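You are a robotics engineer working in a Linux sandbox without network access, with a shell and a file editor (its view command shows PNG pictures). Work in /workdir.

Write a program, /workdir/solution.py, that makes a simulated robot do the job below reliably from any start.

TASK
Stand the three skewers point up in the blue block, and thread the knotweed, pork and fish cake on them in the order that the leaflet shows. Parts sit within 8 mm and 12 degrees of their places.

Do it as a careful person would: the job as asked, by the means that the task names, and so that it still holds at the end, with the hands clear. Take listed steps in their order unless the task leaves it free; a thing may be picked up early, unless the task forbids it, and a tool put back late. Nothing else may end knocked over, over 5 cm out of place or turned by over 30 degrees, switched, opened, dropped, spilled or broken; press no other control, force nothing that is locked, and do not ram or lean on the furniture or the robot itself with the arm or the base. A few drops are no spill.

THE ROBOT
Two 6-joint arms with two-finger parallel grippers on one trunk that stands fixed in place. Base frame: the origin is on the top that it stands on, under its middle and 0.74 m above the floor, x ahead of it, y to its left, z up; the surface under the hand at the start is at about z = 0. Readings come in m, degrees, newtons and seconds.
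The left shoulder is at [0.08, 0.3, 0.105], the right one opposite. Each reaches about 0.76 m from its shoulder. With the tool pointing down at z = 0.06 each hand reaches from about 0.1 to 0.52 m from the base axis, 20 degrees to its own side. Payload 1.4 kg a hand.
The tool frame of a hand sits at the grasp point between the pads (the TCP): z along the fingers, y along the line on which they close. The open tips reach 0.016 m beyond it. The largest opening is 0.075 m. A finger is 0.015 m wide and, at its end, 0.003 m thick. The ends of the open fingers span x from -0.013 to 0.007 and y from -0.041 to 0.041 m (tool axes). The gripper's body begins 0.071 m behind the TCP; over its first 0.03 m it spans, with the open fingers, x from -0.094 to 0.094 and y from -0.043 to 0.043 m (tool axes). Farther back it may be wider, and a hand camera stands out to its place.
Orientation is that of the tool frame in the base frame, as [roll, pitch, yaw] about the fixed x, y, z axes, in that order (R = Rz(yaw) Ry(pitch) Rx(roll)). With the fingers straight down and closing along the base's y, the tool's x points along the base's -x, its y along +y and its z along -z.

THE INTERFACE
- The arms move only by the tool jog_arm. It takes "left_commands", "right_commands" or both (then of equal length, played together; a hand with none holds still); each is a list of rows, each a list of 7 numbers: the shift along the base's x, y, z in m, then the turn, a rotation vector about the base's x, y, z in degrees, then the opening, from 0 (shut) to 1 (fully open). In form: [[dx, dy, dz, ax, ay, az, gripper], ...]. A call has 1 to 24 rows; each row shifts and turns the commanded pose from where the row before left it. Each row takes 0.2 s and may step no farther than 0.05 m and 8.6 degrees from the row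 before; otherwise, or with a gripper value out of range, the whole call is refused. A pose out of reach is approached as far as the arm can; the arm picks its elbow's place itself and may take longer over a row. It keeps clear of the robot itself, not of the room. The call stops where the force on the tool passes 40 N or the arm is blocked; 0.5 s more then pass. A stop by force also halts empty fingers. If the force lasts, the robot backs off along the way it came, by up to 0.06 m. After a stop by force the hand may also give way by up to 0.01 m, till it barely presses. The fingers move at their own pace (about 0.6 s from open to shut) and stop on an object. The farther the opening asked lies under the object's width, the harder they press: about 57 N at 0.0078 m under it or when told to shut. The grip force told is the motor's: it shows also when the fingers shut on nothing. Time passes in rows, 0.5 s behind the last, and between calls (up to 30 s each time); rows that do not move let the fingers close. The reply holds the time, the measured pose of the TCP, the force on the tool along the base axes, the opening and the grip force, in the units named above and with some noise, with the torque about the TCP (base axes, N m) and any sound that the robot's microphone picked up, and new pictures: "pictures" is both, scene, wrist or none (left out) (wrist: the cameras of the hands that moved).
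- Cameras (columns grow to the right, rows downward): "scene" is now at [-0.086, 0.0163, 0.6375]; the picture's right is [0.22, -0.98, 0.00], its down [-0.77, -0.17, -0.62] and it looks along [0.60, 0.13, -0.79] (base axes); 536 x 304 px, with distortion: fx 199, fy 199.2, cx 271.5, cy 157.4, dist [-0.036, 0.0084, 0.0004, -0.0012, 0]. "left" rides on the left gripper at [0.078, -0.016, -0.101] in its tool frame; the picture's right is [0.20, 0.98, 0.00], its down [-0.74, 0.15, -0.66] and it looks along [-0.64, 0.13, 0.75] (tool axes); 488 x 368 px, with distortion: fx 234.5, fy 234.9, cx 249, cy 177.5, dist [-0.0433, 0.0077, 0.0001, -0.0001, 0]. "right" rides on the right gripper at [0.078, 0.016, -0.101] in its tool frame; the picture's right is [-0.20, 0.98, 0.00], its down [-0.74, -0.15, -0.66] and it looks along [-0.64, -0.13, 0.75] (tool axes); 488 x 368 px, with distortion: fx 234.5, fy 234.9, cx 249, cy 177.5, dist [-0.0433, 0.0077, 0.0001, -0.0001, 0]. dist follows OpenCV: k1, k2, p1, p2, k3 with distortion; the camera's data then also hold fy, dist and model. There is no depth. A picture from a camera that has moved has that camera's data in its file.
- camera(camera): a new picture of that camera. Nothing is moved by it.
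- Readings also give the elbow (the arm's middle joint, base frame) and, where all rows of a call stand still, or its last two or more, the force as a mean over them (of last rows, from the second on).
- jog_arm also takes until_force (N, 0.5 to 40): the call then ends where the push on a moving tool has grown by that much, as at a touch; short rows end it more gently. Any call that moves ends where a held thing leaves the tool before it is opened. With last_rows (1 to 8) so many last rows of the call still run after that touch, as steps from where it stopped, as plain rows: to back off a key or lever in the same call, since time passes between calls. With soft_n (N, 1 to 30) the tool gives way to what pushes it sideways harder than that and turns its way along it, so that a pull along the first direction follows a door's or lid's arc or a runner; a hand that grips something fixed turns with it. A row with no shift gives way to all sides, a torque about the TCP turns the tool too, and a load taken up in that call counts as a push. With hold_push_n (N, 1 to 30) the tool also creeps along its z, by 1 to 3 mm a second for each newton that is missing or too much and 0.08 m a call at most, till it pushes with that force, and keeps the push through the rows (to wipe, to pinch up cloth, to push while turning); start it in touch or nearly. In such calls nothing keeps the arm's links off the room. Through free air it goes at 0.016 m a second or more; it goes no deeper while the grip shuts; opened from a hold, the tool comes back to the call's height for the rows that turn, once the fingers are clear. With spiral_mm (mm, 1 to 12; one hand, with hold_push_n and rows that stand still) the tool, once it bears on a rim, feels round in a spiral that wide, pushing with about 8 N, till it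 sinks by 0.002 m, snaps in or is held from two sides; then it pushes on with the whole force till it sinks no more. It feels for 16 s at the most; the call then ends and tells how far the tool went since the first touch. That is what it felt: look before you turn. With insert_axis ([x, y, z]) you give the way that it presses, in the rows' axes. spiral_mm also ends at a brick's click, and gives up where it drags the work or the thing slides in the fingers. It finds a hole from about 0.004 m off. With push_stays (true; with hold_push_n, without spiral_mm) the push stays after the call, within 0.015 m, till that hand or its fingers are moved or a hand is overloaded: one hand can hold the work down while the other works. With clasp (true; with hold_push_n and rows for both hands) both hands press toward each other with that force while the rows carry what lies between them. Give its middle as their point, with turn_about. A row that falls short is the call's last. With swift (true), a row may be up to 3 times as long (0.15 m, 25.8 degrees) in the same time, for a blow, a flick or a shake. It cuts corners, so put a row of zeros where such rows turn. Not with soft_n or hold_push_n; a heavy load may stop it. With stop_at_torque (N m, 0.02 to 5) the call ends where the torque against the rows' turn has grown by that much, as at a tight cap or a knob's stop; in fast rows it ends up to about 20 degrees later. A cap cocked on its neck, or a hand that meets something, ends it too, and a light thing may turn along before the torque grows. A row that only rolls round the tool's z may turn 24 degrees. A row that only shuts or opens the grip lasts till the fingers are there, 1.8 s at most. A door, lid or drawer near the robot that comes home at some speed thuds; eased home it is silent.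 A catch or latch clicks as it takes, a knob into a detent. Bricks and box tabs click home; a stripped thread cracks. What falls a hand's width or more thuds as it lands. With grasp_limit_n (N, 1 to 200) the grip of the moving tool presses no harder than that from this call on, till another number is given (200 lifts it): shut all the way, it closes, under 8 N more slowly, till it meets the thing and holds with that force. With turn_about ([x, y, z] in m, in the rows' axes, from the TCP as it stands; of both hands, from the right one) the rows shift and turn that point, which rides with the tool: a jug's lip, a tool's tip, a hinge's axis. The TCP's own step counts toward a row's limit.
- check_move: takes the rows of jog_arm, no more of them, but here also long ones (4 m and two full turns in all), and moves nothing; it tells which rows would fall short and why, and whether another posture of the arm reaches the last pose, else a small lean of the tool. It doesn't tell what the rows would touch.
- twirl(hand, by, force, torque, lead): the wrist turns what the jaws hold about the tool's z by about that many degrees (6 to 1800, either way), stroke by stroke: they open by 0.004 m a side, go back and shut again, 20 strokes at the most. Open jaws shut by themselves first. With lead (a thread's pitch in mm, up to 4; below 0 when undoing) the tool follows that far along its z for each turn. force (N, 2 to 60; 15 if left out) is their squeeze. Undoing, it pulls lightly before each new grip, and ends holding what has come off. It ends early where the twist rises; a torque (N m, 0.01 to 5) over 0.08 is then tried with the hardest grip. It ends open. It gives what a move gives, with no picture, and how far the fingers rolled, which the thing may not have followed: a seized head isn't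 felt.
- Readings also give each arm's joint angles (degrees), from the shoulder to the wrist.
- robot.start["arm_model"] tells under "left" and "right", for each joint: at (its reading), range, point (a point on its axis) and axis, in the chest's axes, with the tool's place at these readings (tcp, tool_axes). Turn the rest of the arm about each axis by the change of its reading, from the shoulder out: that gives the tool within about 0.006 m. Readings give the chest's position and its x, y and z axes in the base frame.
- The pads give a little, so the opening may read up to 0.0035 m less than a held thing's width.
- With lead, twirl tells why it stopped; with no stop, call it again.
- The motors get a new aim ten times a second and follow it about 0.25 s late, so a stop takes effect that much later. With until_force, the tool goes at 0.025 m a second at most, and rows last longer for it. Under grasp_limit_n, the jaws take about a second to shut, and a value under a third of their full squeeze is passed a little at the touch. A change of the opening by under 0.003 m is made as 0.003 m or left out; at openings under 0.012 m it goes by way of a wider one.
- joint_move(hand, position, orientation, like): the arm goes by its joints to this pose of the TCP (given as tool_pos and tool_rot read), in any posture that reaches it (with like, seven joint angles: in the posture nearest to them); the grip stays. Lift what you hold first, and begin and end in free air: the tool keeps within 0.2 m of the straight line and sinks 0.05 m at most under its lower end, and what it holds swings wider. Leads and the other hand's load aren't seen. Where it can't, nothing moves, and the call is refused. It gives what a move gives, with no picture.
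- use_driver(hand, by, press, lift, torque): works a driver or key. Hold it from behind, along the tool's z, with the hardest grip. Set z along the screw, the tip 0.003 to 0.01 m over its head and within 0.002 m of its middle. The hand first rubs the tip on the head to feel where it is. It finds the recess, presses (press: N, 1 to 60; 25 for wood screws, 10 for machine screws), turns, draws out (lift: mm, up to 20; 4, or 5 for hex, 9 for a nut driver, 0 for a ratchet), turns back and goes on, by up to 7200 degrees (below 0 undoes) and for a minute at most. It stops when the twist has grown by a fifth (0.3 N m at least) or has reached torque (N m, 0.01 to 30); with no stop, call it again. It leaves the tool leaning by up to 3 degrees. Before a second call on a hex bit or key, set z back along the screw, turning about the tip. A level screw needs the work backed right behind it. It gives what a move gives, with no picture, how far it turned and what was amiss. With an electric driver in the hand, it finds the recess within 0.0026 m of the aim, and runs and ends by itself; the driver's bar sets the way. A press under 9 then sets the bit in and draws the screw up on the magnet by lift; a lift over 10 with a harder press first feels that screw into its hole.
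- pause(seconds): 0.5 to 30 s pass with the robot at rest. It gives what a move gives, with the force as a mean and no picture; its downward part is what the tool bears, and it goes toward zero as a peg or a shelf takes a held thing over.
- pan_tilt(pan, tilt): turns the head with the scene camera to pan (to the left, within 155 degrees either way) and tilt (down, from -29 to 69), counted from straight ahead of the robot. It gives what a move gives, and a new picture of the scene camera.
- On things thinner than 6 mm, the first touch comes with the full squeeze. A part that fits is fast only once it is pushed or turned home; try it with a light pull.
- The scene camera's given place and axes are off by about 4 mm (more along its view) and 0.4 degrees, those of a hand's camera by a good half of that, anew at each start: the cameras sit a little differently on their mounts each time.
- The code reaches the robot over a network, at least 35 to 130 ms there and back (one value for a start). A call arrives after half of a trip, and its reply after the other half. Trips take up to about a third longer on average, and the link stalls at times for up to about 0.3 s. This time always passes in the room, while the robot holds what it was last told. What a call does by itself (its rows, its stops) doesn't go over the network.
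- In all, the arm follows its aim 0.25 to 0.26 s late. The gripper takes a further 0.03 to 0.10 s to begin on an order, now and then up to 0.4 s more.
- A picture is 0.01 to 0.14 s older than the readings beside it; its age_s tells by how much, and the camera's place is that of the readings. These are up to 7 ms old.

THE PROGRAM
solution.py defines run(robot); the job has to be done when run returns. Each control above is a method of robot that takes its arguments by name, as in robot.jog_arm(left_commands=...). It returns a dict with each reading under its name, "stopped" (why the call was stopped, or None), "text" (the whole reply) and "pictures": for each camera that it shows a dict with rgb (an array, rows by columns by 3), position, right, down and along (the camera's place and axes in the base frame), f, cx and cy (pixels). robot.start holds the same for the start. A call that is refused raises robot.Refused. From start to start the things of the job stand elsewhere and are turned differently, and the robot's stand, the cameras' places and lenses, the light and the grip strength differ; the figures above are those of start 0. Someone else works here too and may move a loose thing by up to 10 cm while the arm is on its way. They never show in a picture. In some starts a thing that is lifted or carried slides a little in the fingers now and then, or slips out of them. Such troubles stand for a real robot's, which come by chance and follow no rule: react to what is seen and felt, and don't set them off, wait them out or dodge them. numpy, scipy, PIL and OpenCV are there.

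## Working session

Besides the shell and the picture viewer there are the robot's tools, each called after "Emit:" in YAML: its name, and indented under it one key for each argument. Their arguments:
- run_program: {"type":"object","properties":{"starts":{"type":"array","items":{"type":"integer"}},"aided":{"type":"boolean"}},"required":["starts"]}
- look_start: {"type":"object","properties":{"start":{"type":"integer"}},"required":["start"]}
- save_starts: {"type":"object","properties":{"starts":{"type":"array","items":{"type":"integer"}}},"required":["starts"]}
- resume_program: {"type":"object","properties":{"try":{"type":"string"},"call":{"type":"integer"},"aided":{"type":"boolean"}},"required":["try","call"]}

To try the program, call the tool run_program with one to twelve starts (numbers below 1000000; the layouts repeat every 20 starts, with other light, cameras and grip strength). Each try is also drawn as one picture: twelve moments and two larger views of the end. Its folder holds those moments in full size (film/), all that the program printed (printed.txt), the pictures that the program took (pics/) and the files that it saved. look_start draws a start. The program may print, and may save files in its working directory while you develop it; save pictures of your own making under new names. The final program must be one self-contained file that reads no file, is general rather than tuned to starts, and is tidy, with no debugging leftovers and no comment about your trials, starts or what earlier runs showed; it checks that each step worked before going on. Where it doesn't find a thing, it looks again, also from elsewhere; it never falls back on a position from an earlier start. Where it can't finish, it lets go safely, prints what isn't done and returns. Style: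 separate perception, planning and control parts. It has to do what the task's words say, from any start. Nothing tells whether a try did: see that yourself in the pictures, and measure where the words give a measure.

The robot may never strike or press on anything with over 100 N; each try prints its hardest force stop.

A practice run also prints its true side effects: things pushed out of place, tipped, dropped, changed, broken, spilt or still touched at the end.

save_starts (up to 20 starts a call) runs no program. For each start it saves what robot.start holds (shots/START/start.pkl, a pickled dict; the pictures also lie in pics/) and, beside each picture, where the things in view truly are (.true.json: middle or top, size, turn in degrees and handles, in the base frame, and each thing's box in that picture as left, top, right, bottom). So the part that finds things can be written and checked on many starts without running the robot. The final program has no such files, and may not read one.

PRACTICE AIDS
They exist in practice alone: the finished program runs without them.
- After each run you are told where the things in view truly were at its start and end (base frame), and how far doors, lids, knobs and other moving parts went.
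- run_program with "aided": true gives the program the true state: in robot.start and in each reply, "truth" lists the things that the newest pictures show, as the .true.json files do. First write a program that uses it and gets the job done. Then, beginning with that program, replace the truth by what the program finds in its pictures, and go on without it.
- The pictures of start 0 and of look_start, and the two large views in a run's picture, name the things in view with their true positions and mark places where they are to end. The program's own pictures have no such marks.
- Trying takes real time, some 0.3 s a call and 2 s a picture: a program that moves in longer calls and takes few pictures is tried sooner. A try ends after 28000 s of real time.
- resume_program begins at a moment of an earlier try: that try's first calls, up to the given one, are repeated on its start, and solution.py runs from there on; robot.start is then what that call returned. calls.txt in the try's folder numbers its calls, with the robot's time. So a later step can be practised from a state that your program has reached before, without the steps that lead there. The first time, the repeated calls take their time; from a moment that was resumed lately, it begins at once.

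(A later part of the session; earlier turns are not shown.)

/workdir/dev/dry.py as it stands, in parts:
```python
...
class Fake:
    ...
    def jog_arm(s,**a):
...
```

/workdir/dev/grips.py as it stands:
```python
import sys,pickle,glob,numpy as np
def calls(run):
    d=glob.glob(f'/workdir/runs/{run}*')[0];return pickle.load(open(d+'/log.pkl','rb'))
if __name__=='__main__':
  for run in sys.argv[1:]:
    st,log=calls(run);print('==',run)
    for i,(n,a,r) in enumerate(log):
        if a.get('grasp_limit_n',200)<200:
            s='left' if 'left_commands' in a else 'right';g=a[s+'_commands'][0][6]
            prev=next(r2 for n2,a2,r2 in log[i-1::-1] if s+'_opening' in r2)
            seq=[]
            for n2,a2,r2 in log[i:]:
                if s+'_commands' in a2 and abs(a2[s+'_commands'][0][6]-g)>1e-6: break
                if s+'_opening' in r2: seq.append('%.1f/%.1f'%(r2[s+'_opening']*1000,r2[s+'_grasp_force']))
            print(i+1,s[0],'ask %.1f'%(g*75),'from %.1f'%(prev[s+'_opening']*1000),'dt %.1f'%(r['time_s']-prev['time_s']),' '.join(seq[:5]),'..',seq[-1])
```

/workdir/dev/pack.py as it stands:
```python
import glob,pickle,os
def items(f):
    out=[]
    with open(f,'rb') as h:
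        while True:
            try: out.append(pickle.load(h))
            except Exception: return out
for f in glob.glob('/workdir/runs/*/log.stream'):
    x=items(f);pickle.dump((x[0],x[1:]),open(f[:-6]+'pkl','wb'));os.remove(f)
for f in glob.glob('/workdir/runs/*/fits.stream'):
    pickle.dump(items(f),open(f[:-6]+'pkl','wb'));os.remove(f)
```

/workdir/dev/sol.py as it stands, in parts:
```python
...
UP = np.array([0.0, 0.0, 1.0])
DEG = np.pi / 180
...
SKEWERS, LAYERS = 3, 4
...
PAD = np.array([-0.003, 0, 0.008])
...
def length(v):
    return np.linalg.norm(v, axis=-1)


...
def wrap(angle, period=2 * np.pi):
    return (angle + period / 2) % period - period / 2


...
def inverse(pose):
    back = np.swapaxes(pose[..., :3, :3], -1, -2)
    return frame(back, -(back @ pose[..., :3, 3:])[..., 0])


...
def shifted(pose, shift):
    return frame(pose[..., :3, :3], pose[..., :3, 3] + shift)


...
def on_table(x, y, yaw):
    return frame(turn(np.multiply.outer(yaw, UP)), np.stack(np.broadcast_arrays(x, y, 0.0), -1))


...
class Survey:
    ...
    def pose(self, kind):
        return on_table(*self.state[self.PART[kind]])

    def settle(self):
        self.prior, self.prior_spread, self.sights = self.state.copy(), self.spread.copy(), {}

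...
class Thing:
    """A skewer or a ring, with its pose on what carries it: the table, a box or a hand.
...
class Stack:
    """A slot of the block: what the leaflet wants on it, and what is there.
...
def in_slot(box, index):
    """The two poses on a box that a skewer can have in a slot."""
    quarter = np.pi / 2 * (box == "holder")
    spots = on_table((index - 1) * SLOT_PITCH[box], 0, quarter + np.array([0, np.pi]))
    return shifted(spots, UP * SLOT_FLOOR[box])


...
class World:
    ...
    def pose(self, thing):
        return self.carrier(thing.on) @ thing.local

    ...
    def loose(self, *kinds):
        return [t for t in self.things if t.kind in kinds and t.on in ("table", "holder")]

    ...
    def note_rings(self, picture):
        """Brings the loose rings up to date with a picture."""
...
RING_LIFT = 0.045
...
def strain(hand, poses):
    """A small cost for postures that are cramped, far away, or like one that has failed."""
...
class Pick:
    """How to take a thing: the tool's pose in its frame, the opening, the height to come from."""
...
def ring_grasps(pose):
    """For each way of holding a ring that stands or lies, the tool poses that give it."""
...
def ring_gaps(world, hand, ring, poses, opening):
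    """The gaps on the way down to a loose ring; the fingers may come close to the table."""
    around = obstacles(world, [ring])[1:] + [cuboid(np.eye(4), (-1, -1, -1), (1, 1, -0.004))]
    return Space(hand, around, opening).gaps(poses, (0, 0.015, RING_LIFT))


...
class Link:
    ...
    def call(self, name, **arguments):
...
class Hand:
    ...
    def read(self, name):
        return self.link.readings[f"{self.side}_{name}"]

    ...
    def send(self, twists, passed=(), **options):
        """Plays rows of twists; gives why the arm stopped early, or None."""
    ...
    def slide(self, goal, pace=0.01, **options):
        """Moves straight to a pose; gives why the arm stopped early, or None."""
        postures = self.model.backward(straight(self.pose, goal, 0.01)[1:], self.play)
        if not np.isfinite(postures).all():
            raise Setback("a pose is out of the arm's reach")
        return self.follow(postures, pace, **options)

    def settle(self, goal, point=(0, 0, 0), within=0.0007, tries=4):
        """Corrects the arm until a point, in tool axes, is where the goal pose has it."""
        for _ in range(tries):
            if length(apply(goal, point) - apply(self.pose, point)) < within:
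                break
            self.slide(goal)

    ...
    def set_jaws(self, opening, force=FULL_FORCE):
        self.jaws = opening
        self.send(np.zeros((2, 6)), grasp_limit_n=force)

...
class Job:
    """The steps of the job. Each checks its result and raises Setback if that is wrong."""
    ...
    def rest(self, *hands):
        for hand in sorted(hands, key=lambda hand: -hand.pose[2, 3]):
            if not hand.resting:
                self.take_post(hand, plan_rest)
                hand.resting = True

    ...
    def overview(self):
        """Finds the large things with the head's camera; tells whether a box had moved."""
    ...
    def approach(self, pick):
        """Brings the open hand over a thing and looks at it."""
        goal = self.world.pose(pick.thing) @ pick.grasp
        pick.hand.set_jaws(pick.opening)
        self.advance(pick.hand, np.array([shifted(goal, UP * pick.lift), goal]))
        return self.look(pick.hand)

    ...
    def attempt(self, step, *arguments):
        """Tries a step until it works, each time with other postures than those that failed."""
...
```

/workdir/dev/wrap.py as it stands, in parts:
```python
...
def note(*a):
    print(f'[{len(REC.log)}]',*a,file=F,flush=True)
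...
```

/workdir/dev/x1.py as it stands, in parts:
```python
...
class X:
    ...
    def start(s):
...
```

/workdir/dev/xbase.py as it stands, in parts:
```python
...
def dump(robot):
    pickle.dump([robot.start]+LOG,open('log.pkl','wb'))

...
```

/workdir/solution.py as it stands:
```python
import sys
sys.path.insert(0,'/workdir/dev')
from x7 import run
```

```bash
cd /workdir; cat > dev/x8.py <<'E'
"""pork: lightest grip"""
import wrap,sol,pickle
from sol import *
import wrap
from wrap import note
def carry_out(self):
    world,hands=self.world,self.hands.values()
    self.overview()
    world.things=[Thing("skewer","holder",in_slot("holder",i)[0]) for i in range(SKEWERS)]
    self.attempt(self.take_stock)
    hand=self.hands['right'];self.attempt(self.calibrate,self.hands['left'],2);self.attempt(self.calibrate,hand,5)
    world.stacks=[Stack(['pork']*4) for _ in range(3)]
    self.attempt(self.scan_trays)
    self.rest(self.hands['left'])
    def go(*ws):
        for w in ws: hand.jaws=w/1000;st=hand.send(np.zeros((2,6)))
        return '%.1f/%.1f%s'%(hand.opening*1000,hand.read('grasp_force'),'!'*bool(st))
    def truth(p):
        r=self.link.call('camera',camera='right');t=min((t for t in r['truth'] if t['name']=='pork roll'),key=lambda t:length(np.array(t['centre'])-p),default=None)
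        return t and '(z%.0f t%s y%.0f)'%(t['centre'][2]*1000,t['tilt'],t['yaw'])
    for k,ring in enumerate(sorted(world.loose('pork'),key=lambda r:-r.local[1,3])):
        try:
            poses=dict(ring_grasps(ring.local))[30];g=ring_gaps(world,hand,ring,poses,.039)
            best=np.argsort(-(np.minimum(g,.006)-strain(hand,poses)))[0]
            pick=Pick(0,hand,ring,inverse(ring.local)@poses[best],.039,RING_LIFT);pl=ring.local
            world.note_rings(self.approach(pick));goal0=shifted(poses[best],(ring.local-pl)[:3,3]);c=ring.local[:3,3]
            hand.slide(shifted(goal0,.03*UP))
            for cyc,ang in enumerate((0,9,18,-9,-18,4,14,-14)):
                goal=on_table(c[0],c[1],ang*DEG)@on_table(-c[0],-c[1],0)@goal0
                hand.slide(goal,.008);hand.settle(goal,PAD,.001,2);seq=[]
                for a in np.arange(26.9,23.3,-.3):
                    seq.append(go(a+3.5,a))
                    if hand.read('grasp_force')>.45: break
                out='ask %.1f n%d '%(a,len(seq))+' '.join(seq[-3:])
                if hand.read('grasp_force')<=.45: note('G',k,out,'BROKEN');break
                if cyc%2==0:
                    hand.slide(shifted(goal,.05*UP),.007);out+=' > %.1f/%.1f'%(hand.opening*1000,hand.read('grasp_force'))
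                    hand.slide(shifted(goal,(.05,0,.06)),.025);hand.slide(shifted(goal,.05*UP),.025);out+=' > %.1f/%.1f %s'%(hand.opening*1000,hand.read('grasp_force'),truth(hand.pose[:3,3]))
                    hand.slide(shifted(goal,.015*UP),.007);hand.settle(shifted(goal,.015*UP));hand.slide(shifted(goal,.001*UP),.005)
                note('G',k,out);hand.set_jaws(.036)
            hand.set_jaws(.039);hand.slide(shifted(goal,.045*UP))
        except Setback as e: note('G SET',e)
Job.carry_out=carry_out
run=wrap.run
E
sed -i 's/x7/x8/' solution.py; cd dev; python3 -c "import x8"; grep -n "def on_table" -A5 sol.py
```

```text
124:def on_table(x, y, yaw):
125-    return frame(turn(np.multiply.outer(yaw, UP)), np.stack(np.broadcast_arrays(x, y, 0.0), -1))
126-
127-
128-def place_of(pose):
129-    """The x, y and yaw of a pose on the table."""
```

Emit:
run_program:
  starts: [12,17,9,3]
  aided: true

```text
start 12: the program ran to its end; ended at 436 s after 336 calls; force stops 0; side effects: ks pork1 broken; picture: runs/019_start12/film.png
truly, at the start (base frame, m): blue skewer block middle [0.271, -0.018, 0.02], turned -54.0 degrees; bamboo skewer middle [0.225, 0.162, 0.081], turned -100.0 degrees; bamboo skewer middle [0.275, 0.153, 0.081], turned -100.0 degrees; bamboo skewer middle [0.324, 0.144, 0.081], turned -100.0 degrees; pork roll middle [0.228, -0.198, 0.012], turned -90.0 degrees; knotweed ring middle [0.228, 0.367, 0.013], turned -90.0 degrees; pork roll middle [0.228, -0.25, 0.012], turned -90.0 degrees; knotweed ring middle [0.228, 0.315, 0.013], turned -90.0 degrees; knotweed ring middle [0.228, 0.263, 0.013], turned -90.0 degrees; fish cake ring middle [0.292, -0.198, 0.012], turned -90.0 degrees; knotweed ring middle [0.292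, 0.367, 0.013], turned -90.0 degrees; pork roll middle [0.228, -0.302, 0.012], turned -90.0 degrees; fish cake ring middle [0.292, -0.25, 0.012], turned -90.0 degrees; knotweed ring middle [0.292, 0.315, 0.013], turned -90.0 degrees; fish cake ring middle [0.294, -0.315, 0.012], turned -14.0 degrees; knotweed ring middle [0.292, 0.263, 0.013], turned -90.0 degrees
truly, at the end (base frame, m): blue skewer block middle [0.271, -0.018, 0.02], turned -54.0 degrees; bamboo skewer middle [0.225, 0.162, 0.081], turned -100.0 degrees; bamboo skewer middle [0.275, 0.153, 0.081], turned -100.0 degrees; bamboo skewer middle [0.324, 0.144, 0.081], turned -100.0 degrees; pork roll middle [0.229, -0.196, 0.012], turned -95.0 degrees; knotweed ring middle [0.228, 0.367, 0.013], turned -90.0 degrees; pork roll middle [0.229, -0.246, 0.014], turned -104.0 degrees; knotweed ring middle [0.228, 0.315, 0.013], turned -90.0 degrees; knotweed ring middle [0.228, 0.263, 0.013], turned -90.0 degrees; fish cake ring middle [0.292, -0.198, 0.012], turned -90.0 degrees; knotweed ring middle [0.292, 0.367, 0.013], turned -90.0 degrees; pork roll middle [0.23, -0.301, 0.012], turned -90.0 degrees; fish cake ring middle [0.292, -0.25, 0.012], turned -90.0 degrees; knotweed ring middle [0.292, 0.315, 0.013], turned -90.0 degrees; fish cake ring middle [0.294, -0.315, 0.012], turned -14.0 degrees; knotweed ring middle [0.292, 0.263, 0.013], turned -90.0 degrees
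[336] Done.
wall 444 sim 425 cpu 17 calls 336 pics 25 MB 237

start 17: the program ran to its end; ended at 520 s after 419 calls; force stops 0; side effects: ks pork0 broken; picture: runs/019_start17/film.png
truly, at the start (base frame, m): blue skewer block middle [0.194, 0.002, 0.02], turned 125.0 degrees; bamboo skewer middle [0.184, 0.147, 0.081], turned -91.0 degrees; bamboo skewer middle [0.234, 0.147, 0.081], turned -91.0 degrees; bamboo skewer middle [0.284, 0.146, 0.081], turned -91.0 degrees; pork roll middle [0.194, -0.187, 0.012], turned -88.0 degrees; pork roll middle [0.196, -0.239, 0.012], turned -88.0 degrees; knotweed ring middle [0.174, 0.329, 0.013], turned -91.0 degrees; knotweed ring middle [0.199, 0.286, 0.01], turned 126.0 degrees; fish cake ring middle [0.258, -0.185, 0.012], turned -88.0 degrees; knotweed ring middle [0.239, 0.38, 0.013], turned -91.0 degrees; pork roll middle [0.2, -0.308, 0.012], turned 73.0 degrees; fish cake ring middle [0.26, -0.237, 0.012], turned -88.0 degrees; knotweed ring middle [0.22, 0.32, 0.01], turned 21.0 degrees; fish cake ring middle [0.261, -0.289, 0.012], turned -88.0 degrees; knotweed ring middle [0.255, 0.305, 0.01], turned -116.0 degrees; pork roll tray middle [0.228, -0.238, 0.009], turned -88.0 degrees
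truly, at the end (base frame, m): blue skewer block middle [0.194, 0.002, 0.02], turned 125.0 degrees; bamboo skewer middle [0.184, 0.147, 0.081], turned -91.0 degrees; bamboo skewer middle [0.234, 0.147, 0.081], turned -91.0 degrees; bamboo skewer middle [0.284, 0.146, 0.081], turned -91.0 degrees; pork roll middle [0.194, -0.183, 0.012], turned -83.0 degrees; knotweed ring middle [0.175, 0.381, 0.013], turned -91.0 degrees; pork roll middle [0.195, -0.237, 0.012], turned -86.0 degrees; knotweed ring middle [0.174, 0.329, 0.013], turned -91.0 degrees; knotweed ring middle [0.199, 0.286, 0.01], turned 126.0 degrees; fish cake ring middle [0.259, -0.185, 0.012], turned -88.0 degrees; knotweed ring middle [0.239, 0.38, 0.013], turned -91.0 degrees; pork roll middle [0.2, -0.31, 0.012], turned 66.0 degrees; fish cake ring middle [0.26, -0.237, 0.012], turned -88.0 degrees; knotweed ring middle [0.22, 0.32, 0.01], turned 21.0 degrees; fish cake ring middle [0.262, -0.289, 0.012], turned -88.0 degrees; knotweed ring middle [0.255, 0.305, 0.01], turned -116.0 degrees
[419] Done.
wall 560 sim 543 cpu 17 calls 419 pics 27 MB 237

start 9: the program ran to its end; ended at 535 s after 411 calls; force stops 0; side effects: ks pork2 broken; picture: runs/019_start9/film.png
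truly, at the start (base frame, m): blue skewer block middle [0.207, -0.006, 0.02], turned -137.0 degrees; bamboo skewer middle [0.199, 0.135, 0.081], turned -86.0 degrees; bamboo skewer middle [0.249, 0.139, 0.081], turned -86.0 degrees; bamboo skewer middle [0.299, 0.143, 0.081], turned -86.0 degrees; pork roll middle [0.228, -0.198, 0.012], turned -90.0 degrees; knotweed ring middle [0.228, 0.367, 0.013], turned -90.0 degrees; pork roll middle [0.228, -0.25, 0.012], turned -90.0 degrees; knotweed ring middle [0.228, 0.315, 0.013], turned -90.0 degrees; knotweed ring middle [0.228, 0.263, 0.013], turned -90.0 degrees; fish cake ring middle [0.292, -0.198, 0.012], turned -90.0 degrees; knotweed ring middle [0.292, 0.367, 0.013], turned -90.0 degrees; pork roll middle [0.23, -0.312, 0.012], turned -102.0 degrees; fish cake ring middle [0.276, -0.257, 0.012], turned 17.0 degrees; knotweed ring middle [0.292, 0.315, 0.013], turned -90.0 degrees; fish cake ring middle [0.292, -0.302, 0.012], turned -90.0 degrees; knotweed ring middle [0.27, 0.282, 0.01], turned 144.0 degrees
truly, at the end (base frame, m): blue skewer block middle [0.207, -0.006, 0.02], turned -137.0 degrees; bamboo skewer middle [0.199, 0.135, 0.081], turned -86.0 degrees; bamboo skewer middle [0.249, 0.139, 0.081], turned -86.0 degrees; bamboo skewer middle [0.299, 0.143, 0.081], turned -86.0 degrees; pork roll middle [0.229, -0.196, 0.012], turned -99.0 degrees; knotweed ring middle [0.228, 0.367, 0.013], turned -90.0 degrees; pork roll middle [0.227, -0.25, 0.012], turned -93.0 degrees; knotweed ring middle [0.228, 0.315, 0.013], turned -90.0 degrees; knotweed ring middle [0.228, 0.263, 0.013], turned -90.0 degrees; fish cake ring middle [0.292, -0.198, 0.012], turned -90.0 degrees; knotweed ring middle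 [0.292, 0.367, 0.013], turned -90.0 degrees; pork roll middle [0.231, -0.311, 0.012], turned -104.0 degrees; fish cake ring middle [0.276, -0.257, 0.012], turned 17.0 degrees; knotweed ring middle [0.292, 0.315, 0.013], turned -90.0 degrees; fish cake ring middle [0.292, -0.302, 0.012], turned -90.0 degrees; knotweed ring middle [0.27, 0.282, 0.01], turned 144.0 degrees
[411] Done.
wall 542 sim 525 cpu 16 calls 411 pics 27 MB 237

start 3: the program ran to its end; ended at 435 s after 339 calls; force stops 0; side effects: ks pork2 broken; picture: runs/019_start3/film.png
truly, at the start (base frame, m): blue skewer block middle [0.261, 0.009, 0.02], turned -14.0 degrees; bamboo skewer middle [0.236, 0.212, 0.081], turned -93.0 degrees; bamboo skewer middle [0.286, 0.209, 0.081], turned -93.0 degrees; bamboo skewer middle [0.336, 0.207, 0.081], turned -93.0 degrees; pork roll middle [0.228, -0.148, 0.012], turned -90.0 degrees; pork roll middle [0.228, -0.2, 0.012], turned -90.0 degrees; knotweed ring middle [0.228, 0.365, 0.013], turned -90.0 degrees; knotweed ring middle [0.228, 0.313, 0.013], turned -90.0 degrees; fish cake ring middle [0.292, -0.148, 0.012], turned -90.0 degrees; knotweed ring middle [0.292, 0.417, 0.013], turned -90.0 degrees; pork roll middle [0.228, -0.252, 0.012], turned -90.0 degrees; fish cake ring middle [0.292, -0.2, 0.012], turned -90.0 degrees; knotweed ring middle [0.292, 0.365, 0.013], turned -90.0 degrees; fish cake ring middle [0.267, -0.251, 0.012], turned 89.0 degrees; knotweed ring middle [0.314, 0.313, 0.01], turned 83.0 degrees; skewer holder middle [0.289, 0.209, 0.013], turned -93.0 degrees
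truly, at the end (base frame, m): blue skewer block middle [0.261, 0.009, 0.02], turned -14.0 degrees; bamboo skewer middle [0.236, 0.212, 0.081], turned -93.0 degrees; bamboo skewer middle [0.286, 0.209, 0.081], turned -93.0 degrees; bamboo skewer middle [0.336, 0.207, 0.081], turned -93.0 degrees; pork roll middle [0.229, -0.146, 0.012], turned -90.0 degrees; knotweed ring middle [0.228, 0.417, 0.013], turned -90.0 degrees; pork roll middle [0.229, -0.197, 0.012], turned -82.0 degrees; knotweed ring middle [0.228, 0.365, 0.013], turned -90.0 degrees; knotweed ring middle [0.228, 0.313, 0.013], turned -90.0 degrees; fish cake ring middle [0.292, -0.148, 0.012], turned -90.0 degrees; knotweed ring middle [0.292, 0.417, 0.013], turned -90.0 degrees; pork roll middle [0.228, -0.251, 0.012], turned -83.0 degrees; fish cake ring middle [0.292, -0.2, 0.012], turned -90.0 degrees; knotweed ring middle [0.292, 0.365, 0.013], turned -90.0 degrees; fish cake ring middle [0.267, -0.251, 0.012], turned 89.0 degrees; knotweed ring middle [0.314, 0.313, 0.01], turned 83.0 degrees
[339] Done.
wall 442 sim 425 cpu 17 calls 339 pics 25 MB 237
```

```bash
cd /workdir; python3 dev/pack.py; for d in runs/019*; do echo $d; grep -E '^\[[0-9]+\] G' $d/notes.txt | cut -d' ' -f1,3,5-; done
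```

```text
runs/019_start12
[46] 0 26.9 n1 27.1/0.9 > 27.1/0.0 > 27.1/0.2 (z12 t0 y-88)
[55] 0 26.3 n3 27.1/0.2 27.1/0.1 26.0/0.5
[74] 0 26.3 n3 27.1/0.1 27.1/0.1 26.2/1.0 > 26.0/0.0 > 26.0/0.1 (z12 t0 y-89)
[82] 0 26.3 n3 27.1/0.0 27.1/0.0 26.2/0.7
[105] 0 25.7 n5 26.2/0.0 26.2/0.1 25.4/0.6 > 25.4/1.1 > 25.4/0.8 (z63 t0 y-93)
[112] 0 26.6 n2 27.3/0.1 26.5/0.8
[138] 0 25.1 n7 25.6/0.4 25.6/0.4 24.8/1.0 > 25.0/0.9 > 25.0/1.4 (z62 t0 y-96)
[146] 0 26.3 n3 26.9/0.1 26.9/0.1 26.0/1.0
[178] 1 25.1 n7 26.0/0.1 25.2/0.3 25.2/0.5 > 25.2/0.0 > 25.2/0.1 (z12 t0 y-92)
[206] 1 23.6 n12 24.4/0.1 24.4/0.1 23.3/0.1 BROKEN
[234] 2 25.7 n5 26.2/0.0 26.2/0.0 25.4/1.4 > 25.4/0.5 > 25.4/1.6 (z64 t0 y-89)
[245] 2 26.0 n4 26.5/0.0 26.7/0.1 25.6/0.6
[260] 2 26.9 n1 26.9/0.9 > 26.9/0.9 > 26.9/1.4 (z63 t1 y-90)
[274] 2 25.4 n6 25.8/0.1 25.8/0.1 25.2/0.7
[293] 2 26.3 n3 27.1/0.1 27.1/0.0 26.2/1.4 > 26.2/1.0 > 26.2/0.7 (z63 t1 y-91)
[307] 2 25.7 n5 26.2/0.0 26.2/0.1 25.4/1.3
[321] 2 26.6 n2 26.5/0.4 26.7/1.1 > 26.7/1.2 > 26.7/1.2 (z63 t0 y-88)
[333] 2 26.0 n4 26.7/0.1 26.7/0.1 25.8/1.5
runs/019_start17
[56] 0 26.0 n4 27.0/0.0 26.1/0.2 26.4/1.1 > 26.4/1.1 > 26.4/1.0 (z63 t0 y-86)
[63] 0 26.6 n2 27.3/0.0 26.4/0.8
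[80] 0 26.6 n2 26.7/0.3 26.7/0.7 > 26.7/0.7 > 26.7/0.8 (z64 t0 y-86)
[97] 0 25.1 n7 25.8/0.1 25.8/0.1 24.9/1.4
[123] 0 25.4 n6 26.1/0.0 26.1/0.0 25.2/0.7 > 24.9/0.1 > 24.9/0.1 (z12 t0 y-91)
[133] 0 26.3 n3 27.0/0.0 27.0/0.0 26.1/1.1
[161] 0 23.6 n12 24.0/0.1 24.0/0.1 24.0/0.0 BROKEN
[183] 1 26.3 n3 27.0/0.0 27.0/0.0 26.1/0.5 > 26.1/1.2 > 26.1/1.0 (z63 t1 y-91)
[203] 1 24.5 n9 25.2/0.1 25.2/0.1 24.6/1.5
[225] 1 26.0 n4 26.4/0.1 26.4/0.1 25.5/0.7 > 25.5/0.0 > 25.5/0.7 (z39 t1 y-88)
[229] 1 26.9 n1 26.7/0.9
[249] 1 26.0 n4 26.7/0.0 26.7/0.1 25.8/0.5 > 25.8/1.4 > 25.8/1.1 (z63 t1 y-86)
[261] 1 25.7 n5 26.1/0.4 26.1/0.0 26.1/0.8
[289] 1 24.5 n9 25.2/0.0 25.2/0.1 24.3/1.4 > 24.6/2.8 > 24.6/3.0 (z63 t0 y-87)
[300] 1 26.0 n4 27.0/0.0 26.1/0.2 26.1/0.9
[333] 2 25.1 n7 25.5/0.4 25.5/0.2 25.5/0.8 > 25.5/0.1 > 25.5/0.0 (z12 t0 y67)
[346] 2 25.7 n5 26.4/0.1 26.4/0.1 25.5/0.6
[360] 2 26.9 n1 26.7/0.6 > 26.7/0.5 > 26.7/0.7 (z64 t0 y70)
[370] 2 26.0 n4 26.7/0.0 26.7/0.1 25.8/0.8
[386] 2 26.9 n1 27.0/0.7 > 27.0/0.4 > 26.7/0.1 (z12 t0 y56)
[395] 2 26.3 n3 27.0/0.1 27.0/0.1 26.1/1.2
[406] 2 26.9 n1 27.0/0.6 > 27.0/0.0 > 27.0/0.1 (z12 t0 y65)
[416] 2 26.3 n3 27.0/0.0 27.0/0.1 26.1/1.1
runs/019_start3
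[48] 0 26.3 n3 26.9/0.1 26.9/0.1 26.2/1.2 > 26.2/0.5 > 26.2/0.9 (z65 t0 y-90)
[55] 0 26.6 n2 27.2/0.0 26.5/1.5
[79] 0 25.7 n5 26.5/0.2 26.5/0.0 25.5/0.6 > 25.8/1.0 > 25.8/0.8 (z64 t0 y-93)
[90] 0 26.0 n4 26.9/0.1 26.9/0.1 25.8/0.7
[118] 0 25.1 n7 25.8/0.1 25.8/0.0 25.2/0.5 > 24.8/0.5 > 24.8/0.4 (z62 t0 y-92)
[127] 0 26.3 n3 26.9/0.0 26.9/0.3 26.2/0.8
[141] 0 26.6 n2 27.2/0.1 26.2/0.7 > 26.5/0.9 > 26.5/1.0 (z63 t0 y-92)
[159] 0 24.8 n8 25.5/0.1 25.5/0.0 24.8/1.0
[190] 1 25.1 n7 25.8/0.0 25.8/0.0 24.8/0.9 > 24.8/0.9 > 24.8/1.1 (z50 t4 y-86)
[207] 1 25.1 n7 25.8/0.0 25.2/0.4 25.2/0.5
[225] 1 26.3 n3 27.2/0.1 26.5/0.4 26.5/0.7 > 26.5/1.3 > 26.5/1.5 (z64 t1 y-81)
[229] 1 26.9 n1 26.9/1.0
[243] 1 26.9 n1 26.9/0.9 > 26.9/1.5 > 26.9/0.9 (z64 t0 y-81)
[261] 1 24.8 n8 25.8/0.0 25.2/0.3 25.2/0.8
[277] 1 26.3 n3 26.9/0.0 26.9/0.1 26.2/0.6 > 26.2/0.9 > 26.2/0.1 (z63 t0 y-81)
[285] 1 26.3 n3 27.2/0.0 26.2/0.4 26.5/0.9
[311] 2 25.7 n5 26.5/0.1 26.5/0.1 25.5/0.7 > 25.5/0.5 > 25.5/0.9 (z64 t0 y-90)
[337] 2 23.6 n12 24.5/0.0 23.5/0.0 23.5/0.0 BROKEN
runs/019_start9
[52] 0 26.3 n3 27.0/0.0 27.0/0.0 26.0/0.7 > 26.2/1.1 > 26.2/1.3 (z64 t1 y-90)
[60] 0 26.6 n2 27.2/0.1 26.2/0.7
[80] 0 26.0 n4 26.4/0.1 26.4/0.2 26.4/0.5 > 26.4/0.0 > 26.4/0.0 (z12 t0 y-92)
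[90] 0 26.3 n3 27.4/0.1 26.4/0.3 26.8/1.4
[110] 0 26.0 n4 26.8/0.2 26.8/0.0 25.8/0.7 > 25.8/1.2 > 25.8/1.2 (z65 t0 y-99)
[120] 0 26.3 n3 27.0/0.0 27.0/0.1 26.0/1.8
[143] 0 25.4 n6 26.0/0.0 26.0/0.1 25.3/0.8 > 25.3/1.6 > 25.3/1.2 (z64 t0 y-100)
[151] 0 26.6 n2 27.4/0.0 26.4/1.0
[173] 1 26.6 n2 27.4/0.0 26.4/0.6 > 26.6/0.9 > 26.6/1.2 (z62 t0 y-89)
[178] 1 26.9 n1 26.8/1.3
[199] 1 26.0 n4 26.8/0.1 26.8/0.0 25.8/0.9 > 25.8/1.0 > 25.8/1.1 (z63 t0 y-92)
[209] 1 26.3 n3 27.0/0.1 27.0/0.0 26.0/1.4
[236] 1 24.5 n9 25.1/0.2 25.1/0.1 24.3/0.6 > 24.7/3.3 > 24.7/3.9 (z64 t0 y-92)
[241] 1 26.9 n1 26.8/0.5
[259] 1 26.3 n3 27.0/0.0 27.0/0.1 26.0/0.6 > 26.0/0.8 > 26.0/1.2 (z63 t0 y-94)
[274] 1 25.4 n6 26.0/0.1 26.0/0.0 25.3/0.8
[298] 2 26.3 n3 27.4/0.0 26.4/0.1 26.4/0.7 > 26.4/0.8 > 26.4/0.5 (z62 t0 y-101)
[303] 2 26.9 n1 26.8/1.3
[323] 2 26.0 n4 26.8/0.0 26.8/0.2 25.8/1.0 > 25.8/1.1 > 25.8/1.1 (z62 t0 y-104)
[331] 2 26.3 n3 26.8/0.0 26.8/0.1 25.8/0.6
[356] 2 25.1 n7 26.0/0.1 25.1/0.3 25.1/0.7 > 25.1/0.0 > 25.1/0.0 (z12 t0 y-104)
[382] 2 23.6 n12 24.1/0.0 24.1/0.0 23.4/0.7
[409] 2 23.6 n12 24.3/0.1 24.3/0.0 23.4/0.1 BROKEN
```

```bash
cd /workdir/dev; python3 - <<'E'
from grips import calls
import numpy as np
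for run,a,b in (('019_start12',182,206),('019_start17',137,161),('019_start3',313,337),('019_start9',358,382)):
    st,log=calls(run);t=None;out=[]
    for i in range(a-1,b):
        n,ar,r=log[i]
        if 'time_s' not in r: continue
        if t and n=='jog_arm': out.append('%.1f=%.1f/%.1f(%.1f)'%(ar['right_commands'][0][6]*75,r['right_opening']*1000,r['right_grasp_force'],r['time_s']-t))
        t=r['time_s']
    print(run,' '.join(out))
st,log=calls('019_start12');print(log[200][2]['text']);print([k for k in log[200][2]])
E
```

```text
019_start12 30.4=30.2/0.1(1.0) 26.9=27.3/0.0(1.0) 30.1=30.2/0.1(0.9) 26.6=26.2/0.1(1.0) 29.8=30.2/0.0(1.0) 26.3=26.2/0.0(1.0) 29.5=29.4/0.0(1.0) 26.0=26.2/0.0(0.9) 29.2=29.4/0.0(1.0) 25.7=25.2/0.0(1.5) 28.9=29.4/0.0(1.0) 25.4=25.2/0.2(1.0) 28.6=28.3/0.1(1.0) 25.1=25.2/0.2(0.9) 28.3=28.3/0.0(1.0) 24.8=25.2/0.1(1.0) 28.0=28.3/0.0(1.0) 24.5=24.4/0.0(0.9) 27.7=27.3/0.2(1.0) 24.2=24.4/0.1(1.0) 27.4=27.3/0.0(1.0) 23.9=24.4/0.1(1.0) 27.1=27.3/0.0(1.0) 23.6=23.3/0.1(0.9)
019_start17 30.4=30.0/0.1(1.0) 26.9=27.0/0.0(0.9) 30.1=30.0/0.2(1.0) 26.6=27.0/0.3(0.9) 29.8=30.0/0.0(1.0) 26.3=26.1/0.1(0.9) 29.5=29.1/0.2(1.0) 26.0=26.1/0.1(1.5) 29.2=29.1/0.2(0.9) 25.7=26.1/0.1(1.0) 28.9=29.1/0.1(1.0) 25.4=24.9/0.1(0.9) 28.6=29.1/0.0(1.5) 25.1=24.9/0.0(1.0) 28.3=27.9/0.0(0.9) 24.8=24.9/0.1(1.0) 28.0=27.9/0.1(0.9) 24.5=24.9/0.2(1.0) 27.7=27.9/0.0(0.9) 24.2=24.0/0.1(1.0) 27.4=27.0/0.1(0.9) 23.9=24.0/0.1(1.2) 27.1=27.0/0.0(0.9) 23.6=24.0/0.0(1.0)
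019_start3 30.4=30.6/0.0(1.2) 26.9=26.5/0.1(0.9) 30.1=29.6/0.1(1.0) 26.6=26.5/0.2(0.9) 29.8=29.6/0.0(1.0) 26.3=26.5/0.1(1.0) 29.5=29.6/0.0(0.9) 26.0=25.8/0.0(1.0) 29.2=28.9/0.0(1.0) 25.7=25.5/0.1(1.4) 28.9=28.6/0.1(1.0) 25.4=25.5/0.1(0.9) 28.6=28.6/0.1(1.0) 25.1=24.5/0.0(1.0) 28.3=28.6/0.0(0.9) 24.8=24.5/0.0(1.0) 28.0=27.5/0.0(1.2) 24.5=24.5/0.0(0.9) 27.7=27.5/0.1(1.0) 24.2=24.5/0.0(1.0) 27.4=27.5/0.1(0.9) 23.9=23.5/0.0(1.0) 27.1=26.5/0.0(1.0) 23.6=23.5/0.0(0.9)
019_start9 30.4=30.0/0.0(1.3) 26.9=27.2/0.1(1.5) 30.1=30.0/0.1(1.0) 26.6=27.2/0.1(1.0) 29.8=30.0/0.1(1.1) 26.3=26.2/0.4(1.0) 29.5=29.3/0.0(1.5) 26.0=26.2/0.2(1.5) 29.2=29.3/0.1(1.0) 25.7=26.2/0.1(1.1) 28.9=29.3/0.0(1.0) 25.4=25.3/0.0(1.0) 28.6=28.1/0.0(1.0) 25.1=25.3/0.0(1.0) 28.3=28.1/0.1(1.1) 24.8=25.3/0.0(1.0) 28.0=28.1/0.1(1.0) 24.5=24.1/0.2(1.0) 27.7=27.2/0.0(1.0) 24.2=24.1/0.0(1.1) 27.4=27.2/0.0(1.5) 23.9=24.1/0.0(1.0) 27.1=27.2/0.0(1.0) 23.6=23.4/0.7(1.0)
time_s: 274.4
left_tool_pos: [0.2794, 0.3961, 0.217]
left_tool_rot: [177.1, 24.1, -163.2]
left_wrist_force: [0.1, 0.9, -0.7]
left_mean force: [-0.08, -0.19, -0.12]
left_ft_torque: [0.03, 0.02, 0.02]
left_opening: 0.075
left_grasp_force: 0.0
left_joint angles: [-22.2, -16.0, 0.0, 97.6, 74.2, 90.7, -4.9]
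left_elbow: [0.011, 0.2802, 0.359]
right_tool_pos: [0.23, -0.2563, 0.0212]
right_tool_rot: [-178.4, 29.0, -102.6]
right_wrist_force: [0.3, -0.1, 0.3]
right_mean force: [0.02, 0.3, 0.07]
right_ft_torque: [-0.05, 0.04, -0.01]
right_opening: 0.0273
right_grasp_force: 0.2
right_joint angles: [1.3, -25.6, 0.0, 148.4, 47.9, 62.4, -73.4]
right_elbow: [-0.0341, -0.3019, 0.343]
right joints allow a turn about the tool's z of: [40.0, -40.0]
chest position: [0.0, 0.0, 0.1049]
chest axes: [[1.0, 0.0, 0.0], [0.0, 1.0, 0.0], [0.0, 0.0, 1.0]]
head pan, tilt: [0.0, 54.9]
['stopped', 'text', 'time_s', 'left_tool_pos', 'left_tool_rot', 'left_wrist_force', 'left_mean force', 'left_ft_torque', 'left_opening', 'left_grasp_force', 'left_joint angles', 'left_elbow', 'right_tool_pos', 'right_tool_rot', 'right_wrist_force', 'right_mean force', 'right_ft_torque', 'right_opening', 'right_grasp_force', 'right_joint angles', 'right_elbow', "right joints allow a turn about the tool's z of", 'chest position', 'chest axes', 'head pan, tilt', 'truth', 'pictures']
```

```bash
cd /workdir/dev; cat > grip3.py <<'E'
import sys,pickle,glob,numpy as np,os
rows=[]
for d in sorted(sum([glob.glob(f'/workdir/runs/{r}*') for r in sys.argv[1:]],[])):
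    if not os.path.exists(d+'/log.pkl'): continue
    st,log=pickle.load(open(d+'/log.pkl','rb'));last={'left':None,'right':None};t=0;pn=None
    for i,(n,a,r) in enumerate(log):
        for s in last:
            c=a.get(s+'_commands')
            if c and last[s] is not None and pn=='jog_arm' and len(c)==2 and not np.any(np.array(c)[:,:6]):
                rows.append((d[-11:],i+1,last[s],c[-1][6]*75,r[s+'_opening']*1000,r[s+'_grasp_force'],r['time_s']-t,bool(r['stopped']),a.get('grasp_limit_n',0)))
            if s+'_opening' in r: last[s]=r[s+'_opening']*1000
        t=r.get('time_s',t);pn=n
pickle.dump(rows,open('/workdir/tmp/grip3.pkl','wb'))
E
python3 grip3.py 018 019; python3 - <<'E'
import pickle,numpy as np
R=pickle.load(open('/workdir/tmp/grip3.pkl','rb'));A=np.array([r[2:] for r in R],float)
fr,ask,fin,F,dt,st,L=A.T
b=np.arange(.75,2.2,.1)
print('bins',np.round(b+.05,1))
for name,m in (('open',(ask>fr+2)&(ask<34)),('close free',(ask<fr-2)&(F<.35)&(fr<34)),('close touch',(ask<fr-2)&(F>=.35)&(fr<34)&(fin>ask-1)),('close under',(ask<fr-2)&(F>=.35)&(fr<34)&(fin<=ask-1))):
    print(name,m.sum(),np.histogram(dt[m],b)[0],'dev',np.round(np.percentile((fin-ask)[m],[0,1,10,50,90,99,100]),1))
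m=(ask<fr-2)&(F<.35)&(fr<34)&(dt>1.25)
for r,k in zip(R,m):
    if k: print(r[0],r[1],'%.1f>%.1f=%.1f/%.1f %.1f'%r[2:7],end=' | ')
E
```

```text
bins [0.8 0.9 1.  1.1 1.2 1.3 1.4 1.5 1.6 1.7 1.8 1.9 2.  2.1 2.2]
open 472 [  0  80 228  42  91  21   1   7   1   1   0   0   0   0] dev [-0.6 -0.6 -0.4  0.1  0.4  0.5  0.6]
close free 503 [  0  97 273  65  27   6  10  19   3   1   1   1   0   0] dev [-0.7 -0.5 -0.3  0.1  0.4  0.6  1.1]
close touch 128 [ 0 26 79  9  5  2  2  4  0  0  0  0  0  0] dev [-0.6 -0.5 -0.3 -0.1  0.4  0.5  0.5]
close under 33 [ 0  2 12  6  1  5  7  0  0  0  0  0  0  0] dev [-2.  -2.  -1.9 -1.6 -1.2 -1.1 -1.1]
018_start13 90 32.2>25.0=25.3/0.0 1.3 | 018_start13 100 32.2>25.0=25.3/0.0 1.4 | 018_start13 136 30.8>23.6=23.7/0.0 1.6 | 018_start13 138 30.6>23.6=23.7/0.0 1.3 | 018_start13 140 31.5>25.0=24.6/0.1 1.3 | 018_start13 142 31.5>25.0=24.6/0.1 1.3 | 018_start17 53 27.6>24.5=24.3/0.2 1.5 | 018_start17 74 28.2>25.0=25.2/0.2 1.5 | 018_start17 89 32.4>25.0=26.1/0.1 1.8 | 018_start17 106 32.1>28.3=28.2/0.0 1.4 | 018_start17 150 27.9>25.0=25.5/0.0 1.4 | 018_start17 152 32.4>28.3=28.5/0.1 1.3 | 018_start17 155 32.4>28.3=28.5/0.1 1.5 | /018_start3 91 32.3>25.0=25.8/0.1 1.9 | /018_start3 105 32.0>28.3=27.9/0.1 1.4 | /018_start3 141 32.3>25.0=25.2/0.0 1.4 | /018_start3 183 27.2>24.0=24.1/0.1 1.4 | /018_start9 52 32.5>28.3=28.3/0.2 1.3 | /018_start9 67 30.0>26.8=27.2/0.0 1.6 | /018_start9 77 28.1>25.0=25.1/0.1 1.5 | /018_start9 80 27.2>24.0=24.3/0.2 1.5 | /018_start9 97 32.1>25.0=25.1/0.0 1.5 | /018_start9 101 31.9>25.0=25.1/0.1 1.4 | /018_start9 123 31.0>23.6=23.9/0.1 1.4 | /018_start9 125 31.0>23.6=23.9/0.2 1.4 | /018_start9 159 27.9>25.0=25.1/0.1 1.5 | 019_start12 110 30.4>26.9=27.3/0.1 1.5 | 019_start12 192 29.4>25.7=25.2/0.0 1.5 | 019_start12 327 30.7>26.9=26.7/0.1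 1.5 | 019_start17 44 30.0>26.3=26.1/0.2 1.5 | 019_start17 109 30.0>26.0=26.1/0.0 1.5 | 019_start17 145 29.1>26.0=26.1/0.1 1.5 | 019_start17 393 30.0>26.6=27.0/0.1 1.5 | /019_start3 151 29.2>26.0=26.5/0.0 1.5 | /019_start3 197 29.9>26.6=26.9/0.1 1.5 | /019_start3 255 28.9>25.7=25.8/0.2 1.5 | /019_start3 323 28.9>25.7=25.5/0.1 1.4 | /019_start9 183 30.8>26.9=26.8/0.2 1.6 | /019_start9 219 29.1>26.0=26.0/0.0 1.7 | /019_start9 360 30.0>26.9=27.2/0.1 1.5 | /019_start9 366 29.3>26.0=26.2/0.2 1.5 | 
```

```bash
cd /workdir; cat > dev/x9.py <<'E'
import pickle,numpy as np
def run(robot):
    rnd=np.random.default_rng(int(robot.start['left_tool_pos'][2]*1e4)+int(robot.start['right_tool_pos'][0]*1e5));out=[];sg=[1]
    def go(w,n,move=True):
        rows=[]
        for _ in range(n):
            sg[0]*=-1;rows.append([0,0,sg[0]*.0005*move,0,0,0,w/75])
        r=robot.jog_arm(left_commands=rows,right_commands=rows)
        return [r['time_s']]+[r[s+k] for s in ('left','right') for k in ('_opening','_grasp_force')]
    go(45,2,False)
    for i in range(130):
        up,ask=[(27.3,24),(31,24),(39,24),(27,25.2)][i%4];n=int(rnd.choice([1,1,2,3]))
        if up<28: go(33,1,False)
        a=go(up,2,False);b=go(ask,n);c=go(ask,1);out.append((up,ask,n,a,b,c))
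    pickle.dump(out,open('grip.pkl','wb'))
E
sed -i 's/x8/x9/' solution.py
```

```text
(no output)
```

Emit:
run_program:
  starts: [12,17,9,3]
  aided: true

```text
start 12: the program ran to its end; ended at 465 s after 456 calls; force stops 0; side effects: none; picture: runs/020_start12/film.png
truly, at the start (base frame, m): blue skewer block middle [0.271, -0.018, 0.02], turned -54.0 degrees; bamboo skewer middle [0.225, 0.162, 0.081], turned -100.0 degrees; bamboo skewer middle [0.275, 0.153, 0.081], turned -100.0 degrees; bamboo skewer middle [0.324, 0.144, 0.081], turned -100.0 degrees; pork roll middle [0.228, -0.198, 0.012], turned -90.0 degrees; knotweed ring middle [0.228, 0.367, 0.013], turned -90.0 degrees; pork roll middle [0.228, -0.25, 0.012], turned -90.0 degrees; knotweed ring middle [0.228, 0.315, 0.013], turned -90.0 degrees; knotweed ring middle [0.228, 0.263, 0.013], turned -90.0 degrees; fish cake ring middle [0.292, -0.198, 0.012], turned -90.0 degrees; knotweed ring middle [0.292, 0.367, 0.013], turned -90.0 degrees; pork roll middle [0.228, -0.302, 0.012], turned -90.0 degrees; fish cake ring middle [0.292, -0.25, 0.012], turned -90.0 degrees; knotweed ring middle [0.292, 0.315, 0.013], turned -90.0 degrees; fish cake ring middle [0.294, -0.315, 0.012], turned -14.0 degrees; knotweed ring middle [0.292, 0.263, 0.013], turned -90.0 degrees
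truly, at the end (base frame, m): blue skewer block middle [0.271, -0.018, 0.02], turned -54.0 degrees; bamboo skewer middle [0.225, 0.162, 0.081], turned -100.0 degrees; bamboo skewer middle [0.275, 0.153, 0.081], turned -100.0 degrees; bamboo skewer middle [0.324, 0.144, 0.081], turned -100.0 degrees; pork roll middle [0.228, -0.198, 0.012], turned -90.0 degrees; knotweed ring middle [0.228, 0.367, 0.013], turned -90.0 degrees; pork roll middle [0.228, -0.25, 0.012], turned -90.0 degrees; knotweed ring middle [0.228, 0.315, 0.013], turned -90.0 degrees; knotweed ring middle [0.228, 0.263, 0.013], turned -90.0 degrees; fish cake ring middle [0.292, -0.198, 0.012], turned -90.0 degrees; knotweed ring middle [0.292, 0.367, 0.013], turned -90.0 degrees; pork roll middle [0.228, -0.302, 0.012], turned -90.0 degrees; fish cake ring middle [0.292, -0.25, 0.012], turned -90.0 degrees; knotweed ring middle [0.292, 0.315, 0.013], turned -90.0 degrees; fish cake ring middle [0.294, -0.315, 0.012], turned -14.0 degrees; knotweed ring middle [0.292, 0.263, 0.013], turned -90.0 degrees

start 17: the program ran to its end; ended at 457 s after 456 calls; force stops 0; side effects: none; picture: runs/020_start17/film.png
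truly, at the start (base frame, m): blue skewer block middle [0.194, 0.002, 0.02], turned 125.0 degrees; bamboo skewer middle [0.184, 0.147, 0.081], turned -91.0 degrees; bamboo skewer middle [0.234, 0.147, 0.081], turned -91.0 degrees; bamboo skewer middle [0.284, 0.146, 0.081], turned -91.0 degrees; pork roll middle [0.194, -0.187, 0.012], turned -88.0 degrees; pork roll middle [0.196, -0.239, 0.012], turned -88.0 degrees; knotweed ring middle [0.174, 0.329, 0.013], turned -91.0 degrees; knotweed ring middle [0.199, 0.286, 0.01], turned 126.0 degrees; fish cake ring middle [0.258, -0.185, 0.012], turned -88.0 degrees; knotweed ring middle [0.239, 0.38, 0.013], turned -91.0 degrees; pork roll middle [0.2, -0.308, 0.012], turned 73.0 degrees; fish cake ring middle [0.26, -0.237, 0.012], turned -88.0 degrees; knotweed ring middle [0.22, 0.32, 0.01], turned 21.0 degrees; fish cake ring middle [0.261, -0.289, 0.012], turned -88.0 degrees; knotweed ring middle [0.255, 0.305, 0.01], turned -116.0 degrees; pork roll tray middle [0.228, -0.238, 0.009], turned -88.0 degrees
truly, at the end (base frame, m): blue skewer block middle [0.194, 0.002, 0.02], turned 125.0 degrees; bamboo skewer middle [0.184, 0.147, 0.081], turned -91.0 degrees; bamboo skewer middle [0.234, 0.147, 0.081], turned -91.0 degrees; bamboo skewer middle [0.284, 0.146, 0.081], turned -91.0 degrees; pork roll middle [0.194, -0.187, 0.012], turned -88.0 degrees; pork roll middle [0.196, -0.239, 0.012], turned -88.0 degrees; knotweed ring middle [0.174, 0.329, 0.013], turned -91.0 degrees; knotweed ring middle [0.199, 0.286, 0.01], turned 126.0 degrees; fish cake ring middle [0.258, -0.185, 0.012], turned -88.0 degrees; knotweed ring middle [0.239, 0.38, 0.013], turned -91.0 degrees; pork roll middle [0.2, -0.308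, 0.012], turned 73.0 degrees; fish cake ring middle [0.26, -0.237, 0.012], turned -88.0 degrees; knotweed ring middle [0.22, 0.32, 0.01], turned 21.0 degrees; fish cake ring middle [0.261, -0.289, 0.012], turned -88.0 degrees; knotweed ring middle [0.255, 0.305, 0.01], turned -116.0 degrees; pork roll tray middle [0.228, -0.238, 0.009], turned -88.0 degrees

start 9: the program ran to its end; ended at 486 s after 456 calls; force stops 0; side effects: none; picture: runs/020_start9/film.png
truly, at the start (base frame, m): blue skewer block middle [0.207, -0.006, 0.02], turned -137.0 degrees; bamboo skewer middle [0.199, 0.135, 0.081], turned -86.0 degrees; bamboo skewer middle [0.249, 0.139, 0.081], turned -86.0 degrees; bamboo skewer middle [0.299, 0.143, 0.081], turned -86.0 degrees; pork roll middle [0.228, -0.198, 0.012], turned -90.0 degrees; knotweed ring middle [0.228, 0.367, 0.013], turned -90.0 degrees; pork roll middle [0.228, -0.25, 0.012], turned -90.0 degrees; knotweed ring middle [0.228, 0.315, 0.013], turned -90.0 degrees; knotweed ring middle [0.228, 0.263, 0.013], turned -90.0 degrees; fish cake ring middle [0.292, -0.198, 0.012], turned -90.0 degrees; knotweed ring middle [0.292, 0.367, 0.013], turned -90.0 degrees; pork roll middle [0.23, -0.312, 0.012], turned -102.0 degrees; fish cake ring middle [0.276, -0.257, 0.012], turned 17.0 degrees; knotweed ring middle [0.292, 0.315, 0.013], turned -90.0 degrees; fish cake ring middle [0.292, -0.302, 0.012], turned -90.0 degrees; knotweed ring middle [0.27, 0.282, 0.01], turned 144.0 degrees
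truly, at the end (base frame, m): blue skewer block middle [0.207, -0.006, 0.02], turned -137.0 degrees; bamboo skewer middle [0.199, 0.135, 0.081], turned -86.0 degrees; bamboo skewer middle [0.249, 0.139, 0.081], turned -86.0 degrees; bamboo skewer middle [0.299, 0.143, 0.081], turned -86.0 degrees; pork roll middle [0.228, -0.198, 0.012], turned -90.0 degrees; knotweed ring middle [0.228, 0.367, 0.013], turned -90.0 degrees; pork roll middle [0.228, -0.25, 0.012], turned -90.0 degrees; knotweed ring middle [0.228, 0.315, 0.013], turned -90.0 degrees; knotweed ring middle [0.228, 0.263, 0.013], turned -90.0 degrees; fish cake ring middle [0.292, -0.198, 0.012], turned -90.0 degrees; knotweed ring middle [0.292, 0.367, 0.013], turned -90.0 degrees; pork roll middle [0.23, -0.312, 0.012], turned -102.0 degrees; fish cake ring middle [0.276, -0.257, 0.012], turned 17.0 degrees; knotweed ring middle [0.292, 0.315, 0.013], turned -90.0 degrees; fish cake ring middle [0.292, -0.302, 0.012], turned -90.0 degrees; knotweed ring middle [0.27, 0.282, 0.01], turned 144.0 degrees

start 3: the program ran to its end; ended at 459 s after 456 calls; force stops 0; side effects: none; picture: runs/020_start3/film.png
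truly, at the start (base frame, m): blue skewer block middle [0.261, 0.009, 0.02], turned -14.0 degrees; bamboo skewer middle [0.236, 0.212, 0.081], turned -93.0 degrees; bamboo skewer middle [0.286, 0.209, 0.081], turned -93.0 degrees; bamboo skewer middle [0.336, 0.207, 0.081], turned -93.0 degrees; pork roll middle [0.228, -0.148, 0.012], turned -90.0 degrees; pork roll middle [0.228, -0.2, 0.012], turned -90.0 degrees; knotweed ring middle [0.228, 0.365, 0.013], turned -90.0 degrees; knotweed ring middle [0.228, 0.313, 0.013], turned -90.0 degrees; fish cake ring middle [0.292, -0.148, 0.012], turned -90.0 degrees; knotweed ring middle [0.292, 0.417, 0.013], turned -90.0 degrees; pork roll middle [0.228, -0.252, 0.012], turned -90.0 degrees; fish cake ring middle [0.292, -0.2, 0.012], turned -90.0 degrees; knotweed ring middle [0.292, 0.365, 0.013], turned -90.0 degrees; fish cake ring middle [0.267, -0.251, 0.012], turned 89.0 degrees; knotweed ring middle [0.314, 0.313, 0.01], turned 83.0 degrees; skewer holder middle [0.289, 0.209, 0.013], turned -93.0 degrees
truly, at the end (base frame, m): blue skewer block middle [0.261, 0.009, 0.02], turned -14.0 degrees; bamboo skewer middle [0.236, 0.212, 0.081], turned -93.0 degrees; bamboo skewer middle [0.286, 0.209, 0.081], turned -93.0 degrees; bamboo skewer middle [0.336, 0.207, 0.081], turned -93.0 degrees; pork roll middle [0.228, -0.148, 0.012], turned -90.0 degrees; pork roll middle [0.228, -0.2, 0.012], turned -90.0 degrees; knotweed ring middle [0.228, 0.365, 0.013], turned -90.0 degrees; knotweed ring middle [0.228, 0.313, 0.013], turned -90.0 degrees; fish cake ring middle [0.292, -0.148, 0.012], turned -90.0 degrees; knotweed ring middle [0.292, 0.417, 0.013], turned -90.0 degrees; pork roll middle [0.228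, -0.252, 0.012], turned -90.0 degrees; fish cake ring middle [0.292, -0.2, 0.012], turned -90.0 degrees; knotweed ring middle [0.292, 0.365, 0.013], turned -90.0 degrees; fish cake ring middle [0.267, -0.251, 0.012], turned 89.0 degrees; knotweed ring middle [0.314, 0.313, 0.01], turned 83.0 degrees; skewer holder middle [0.289, 0.209, 0.013], turned -93.0 degrees
```

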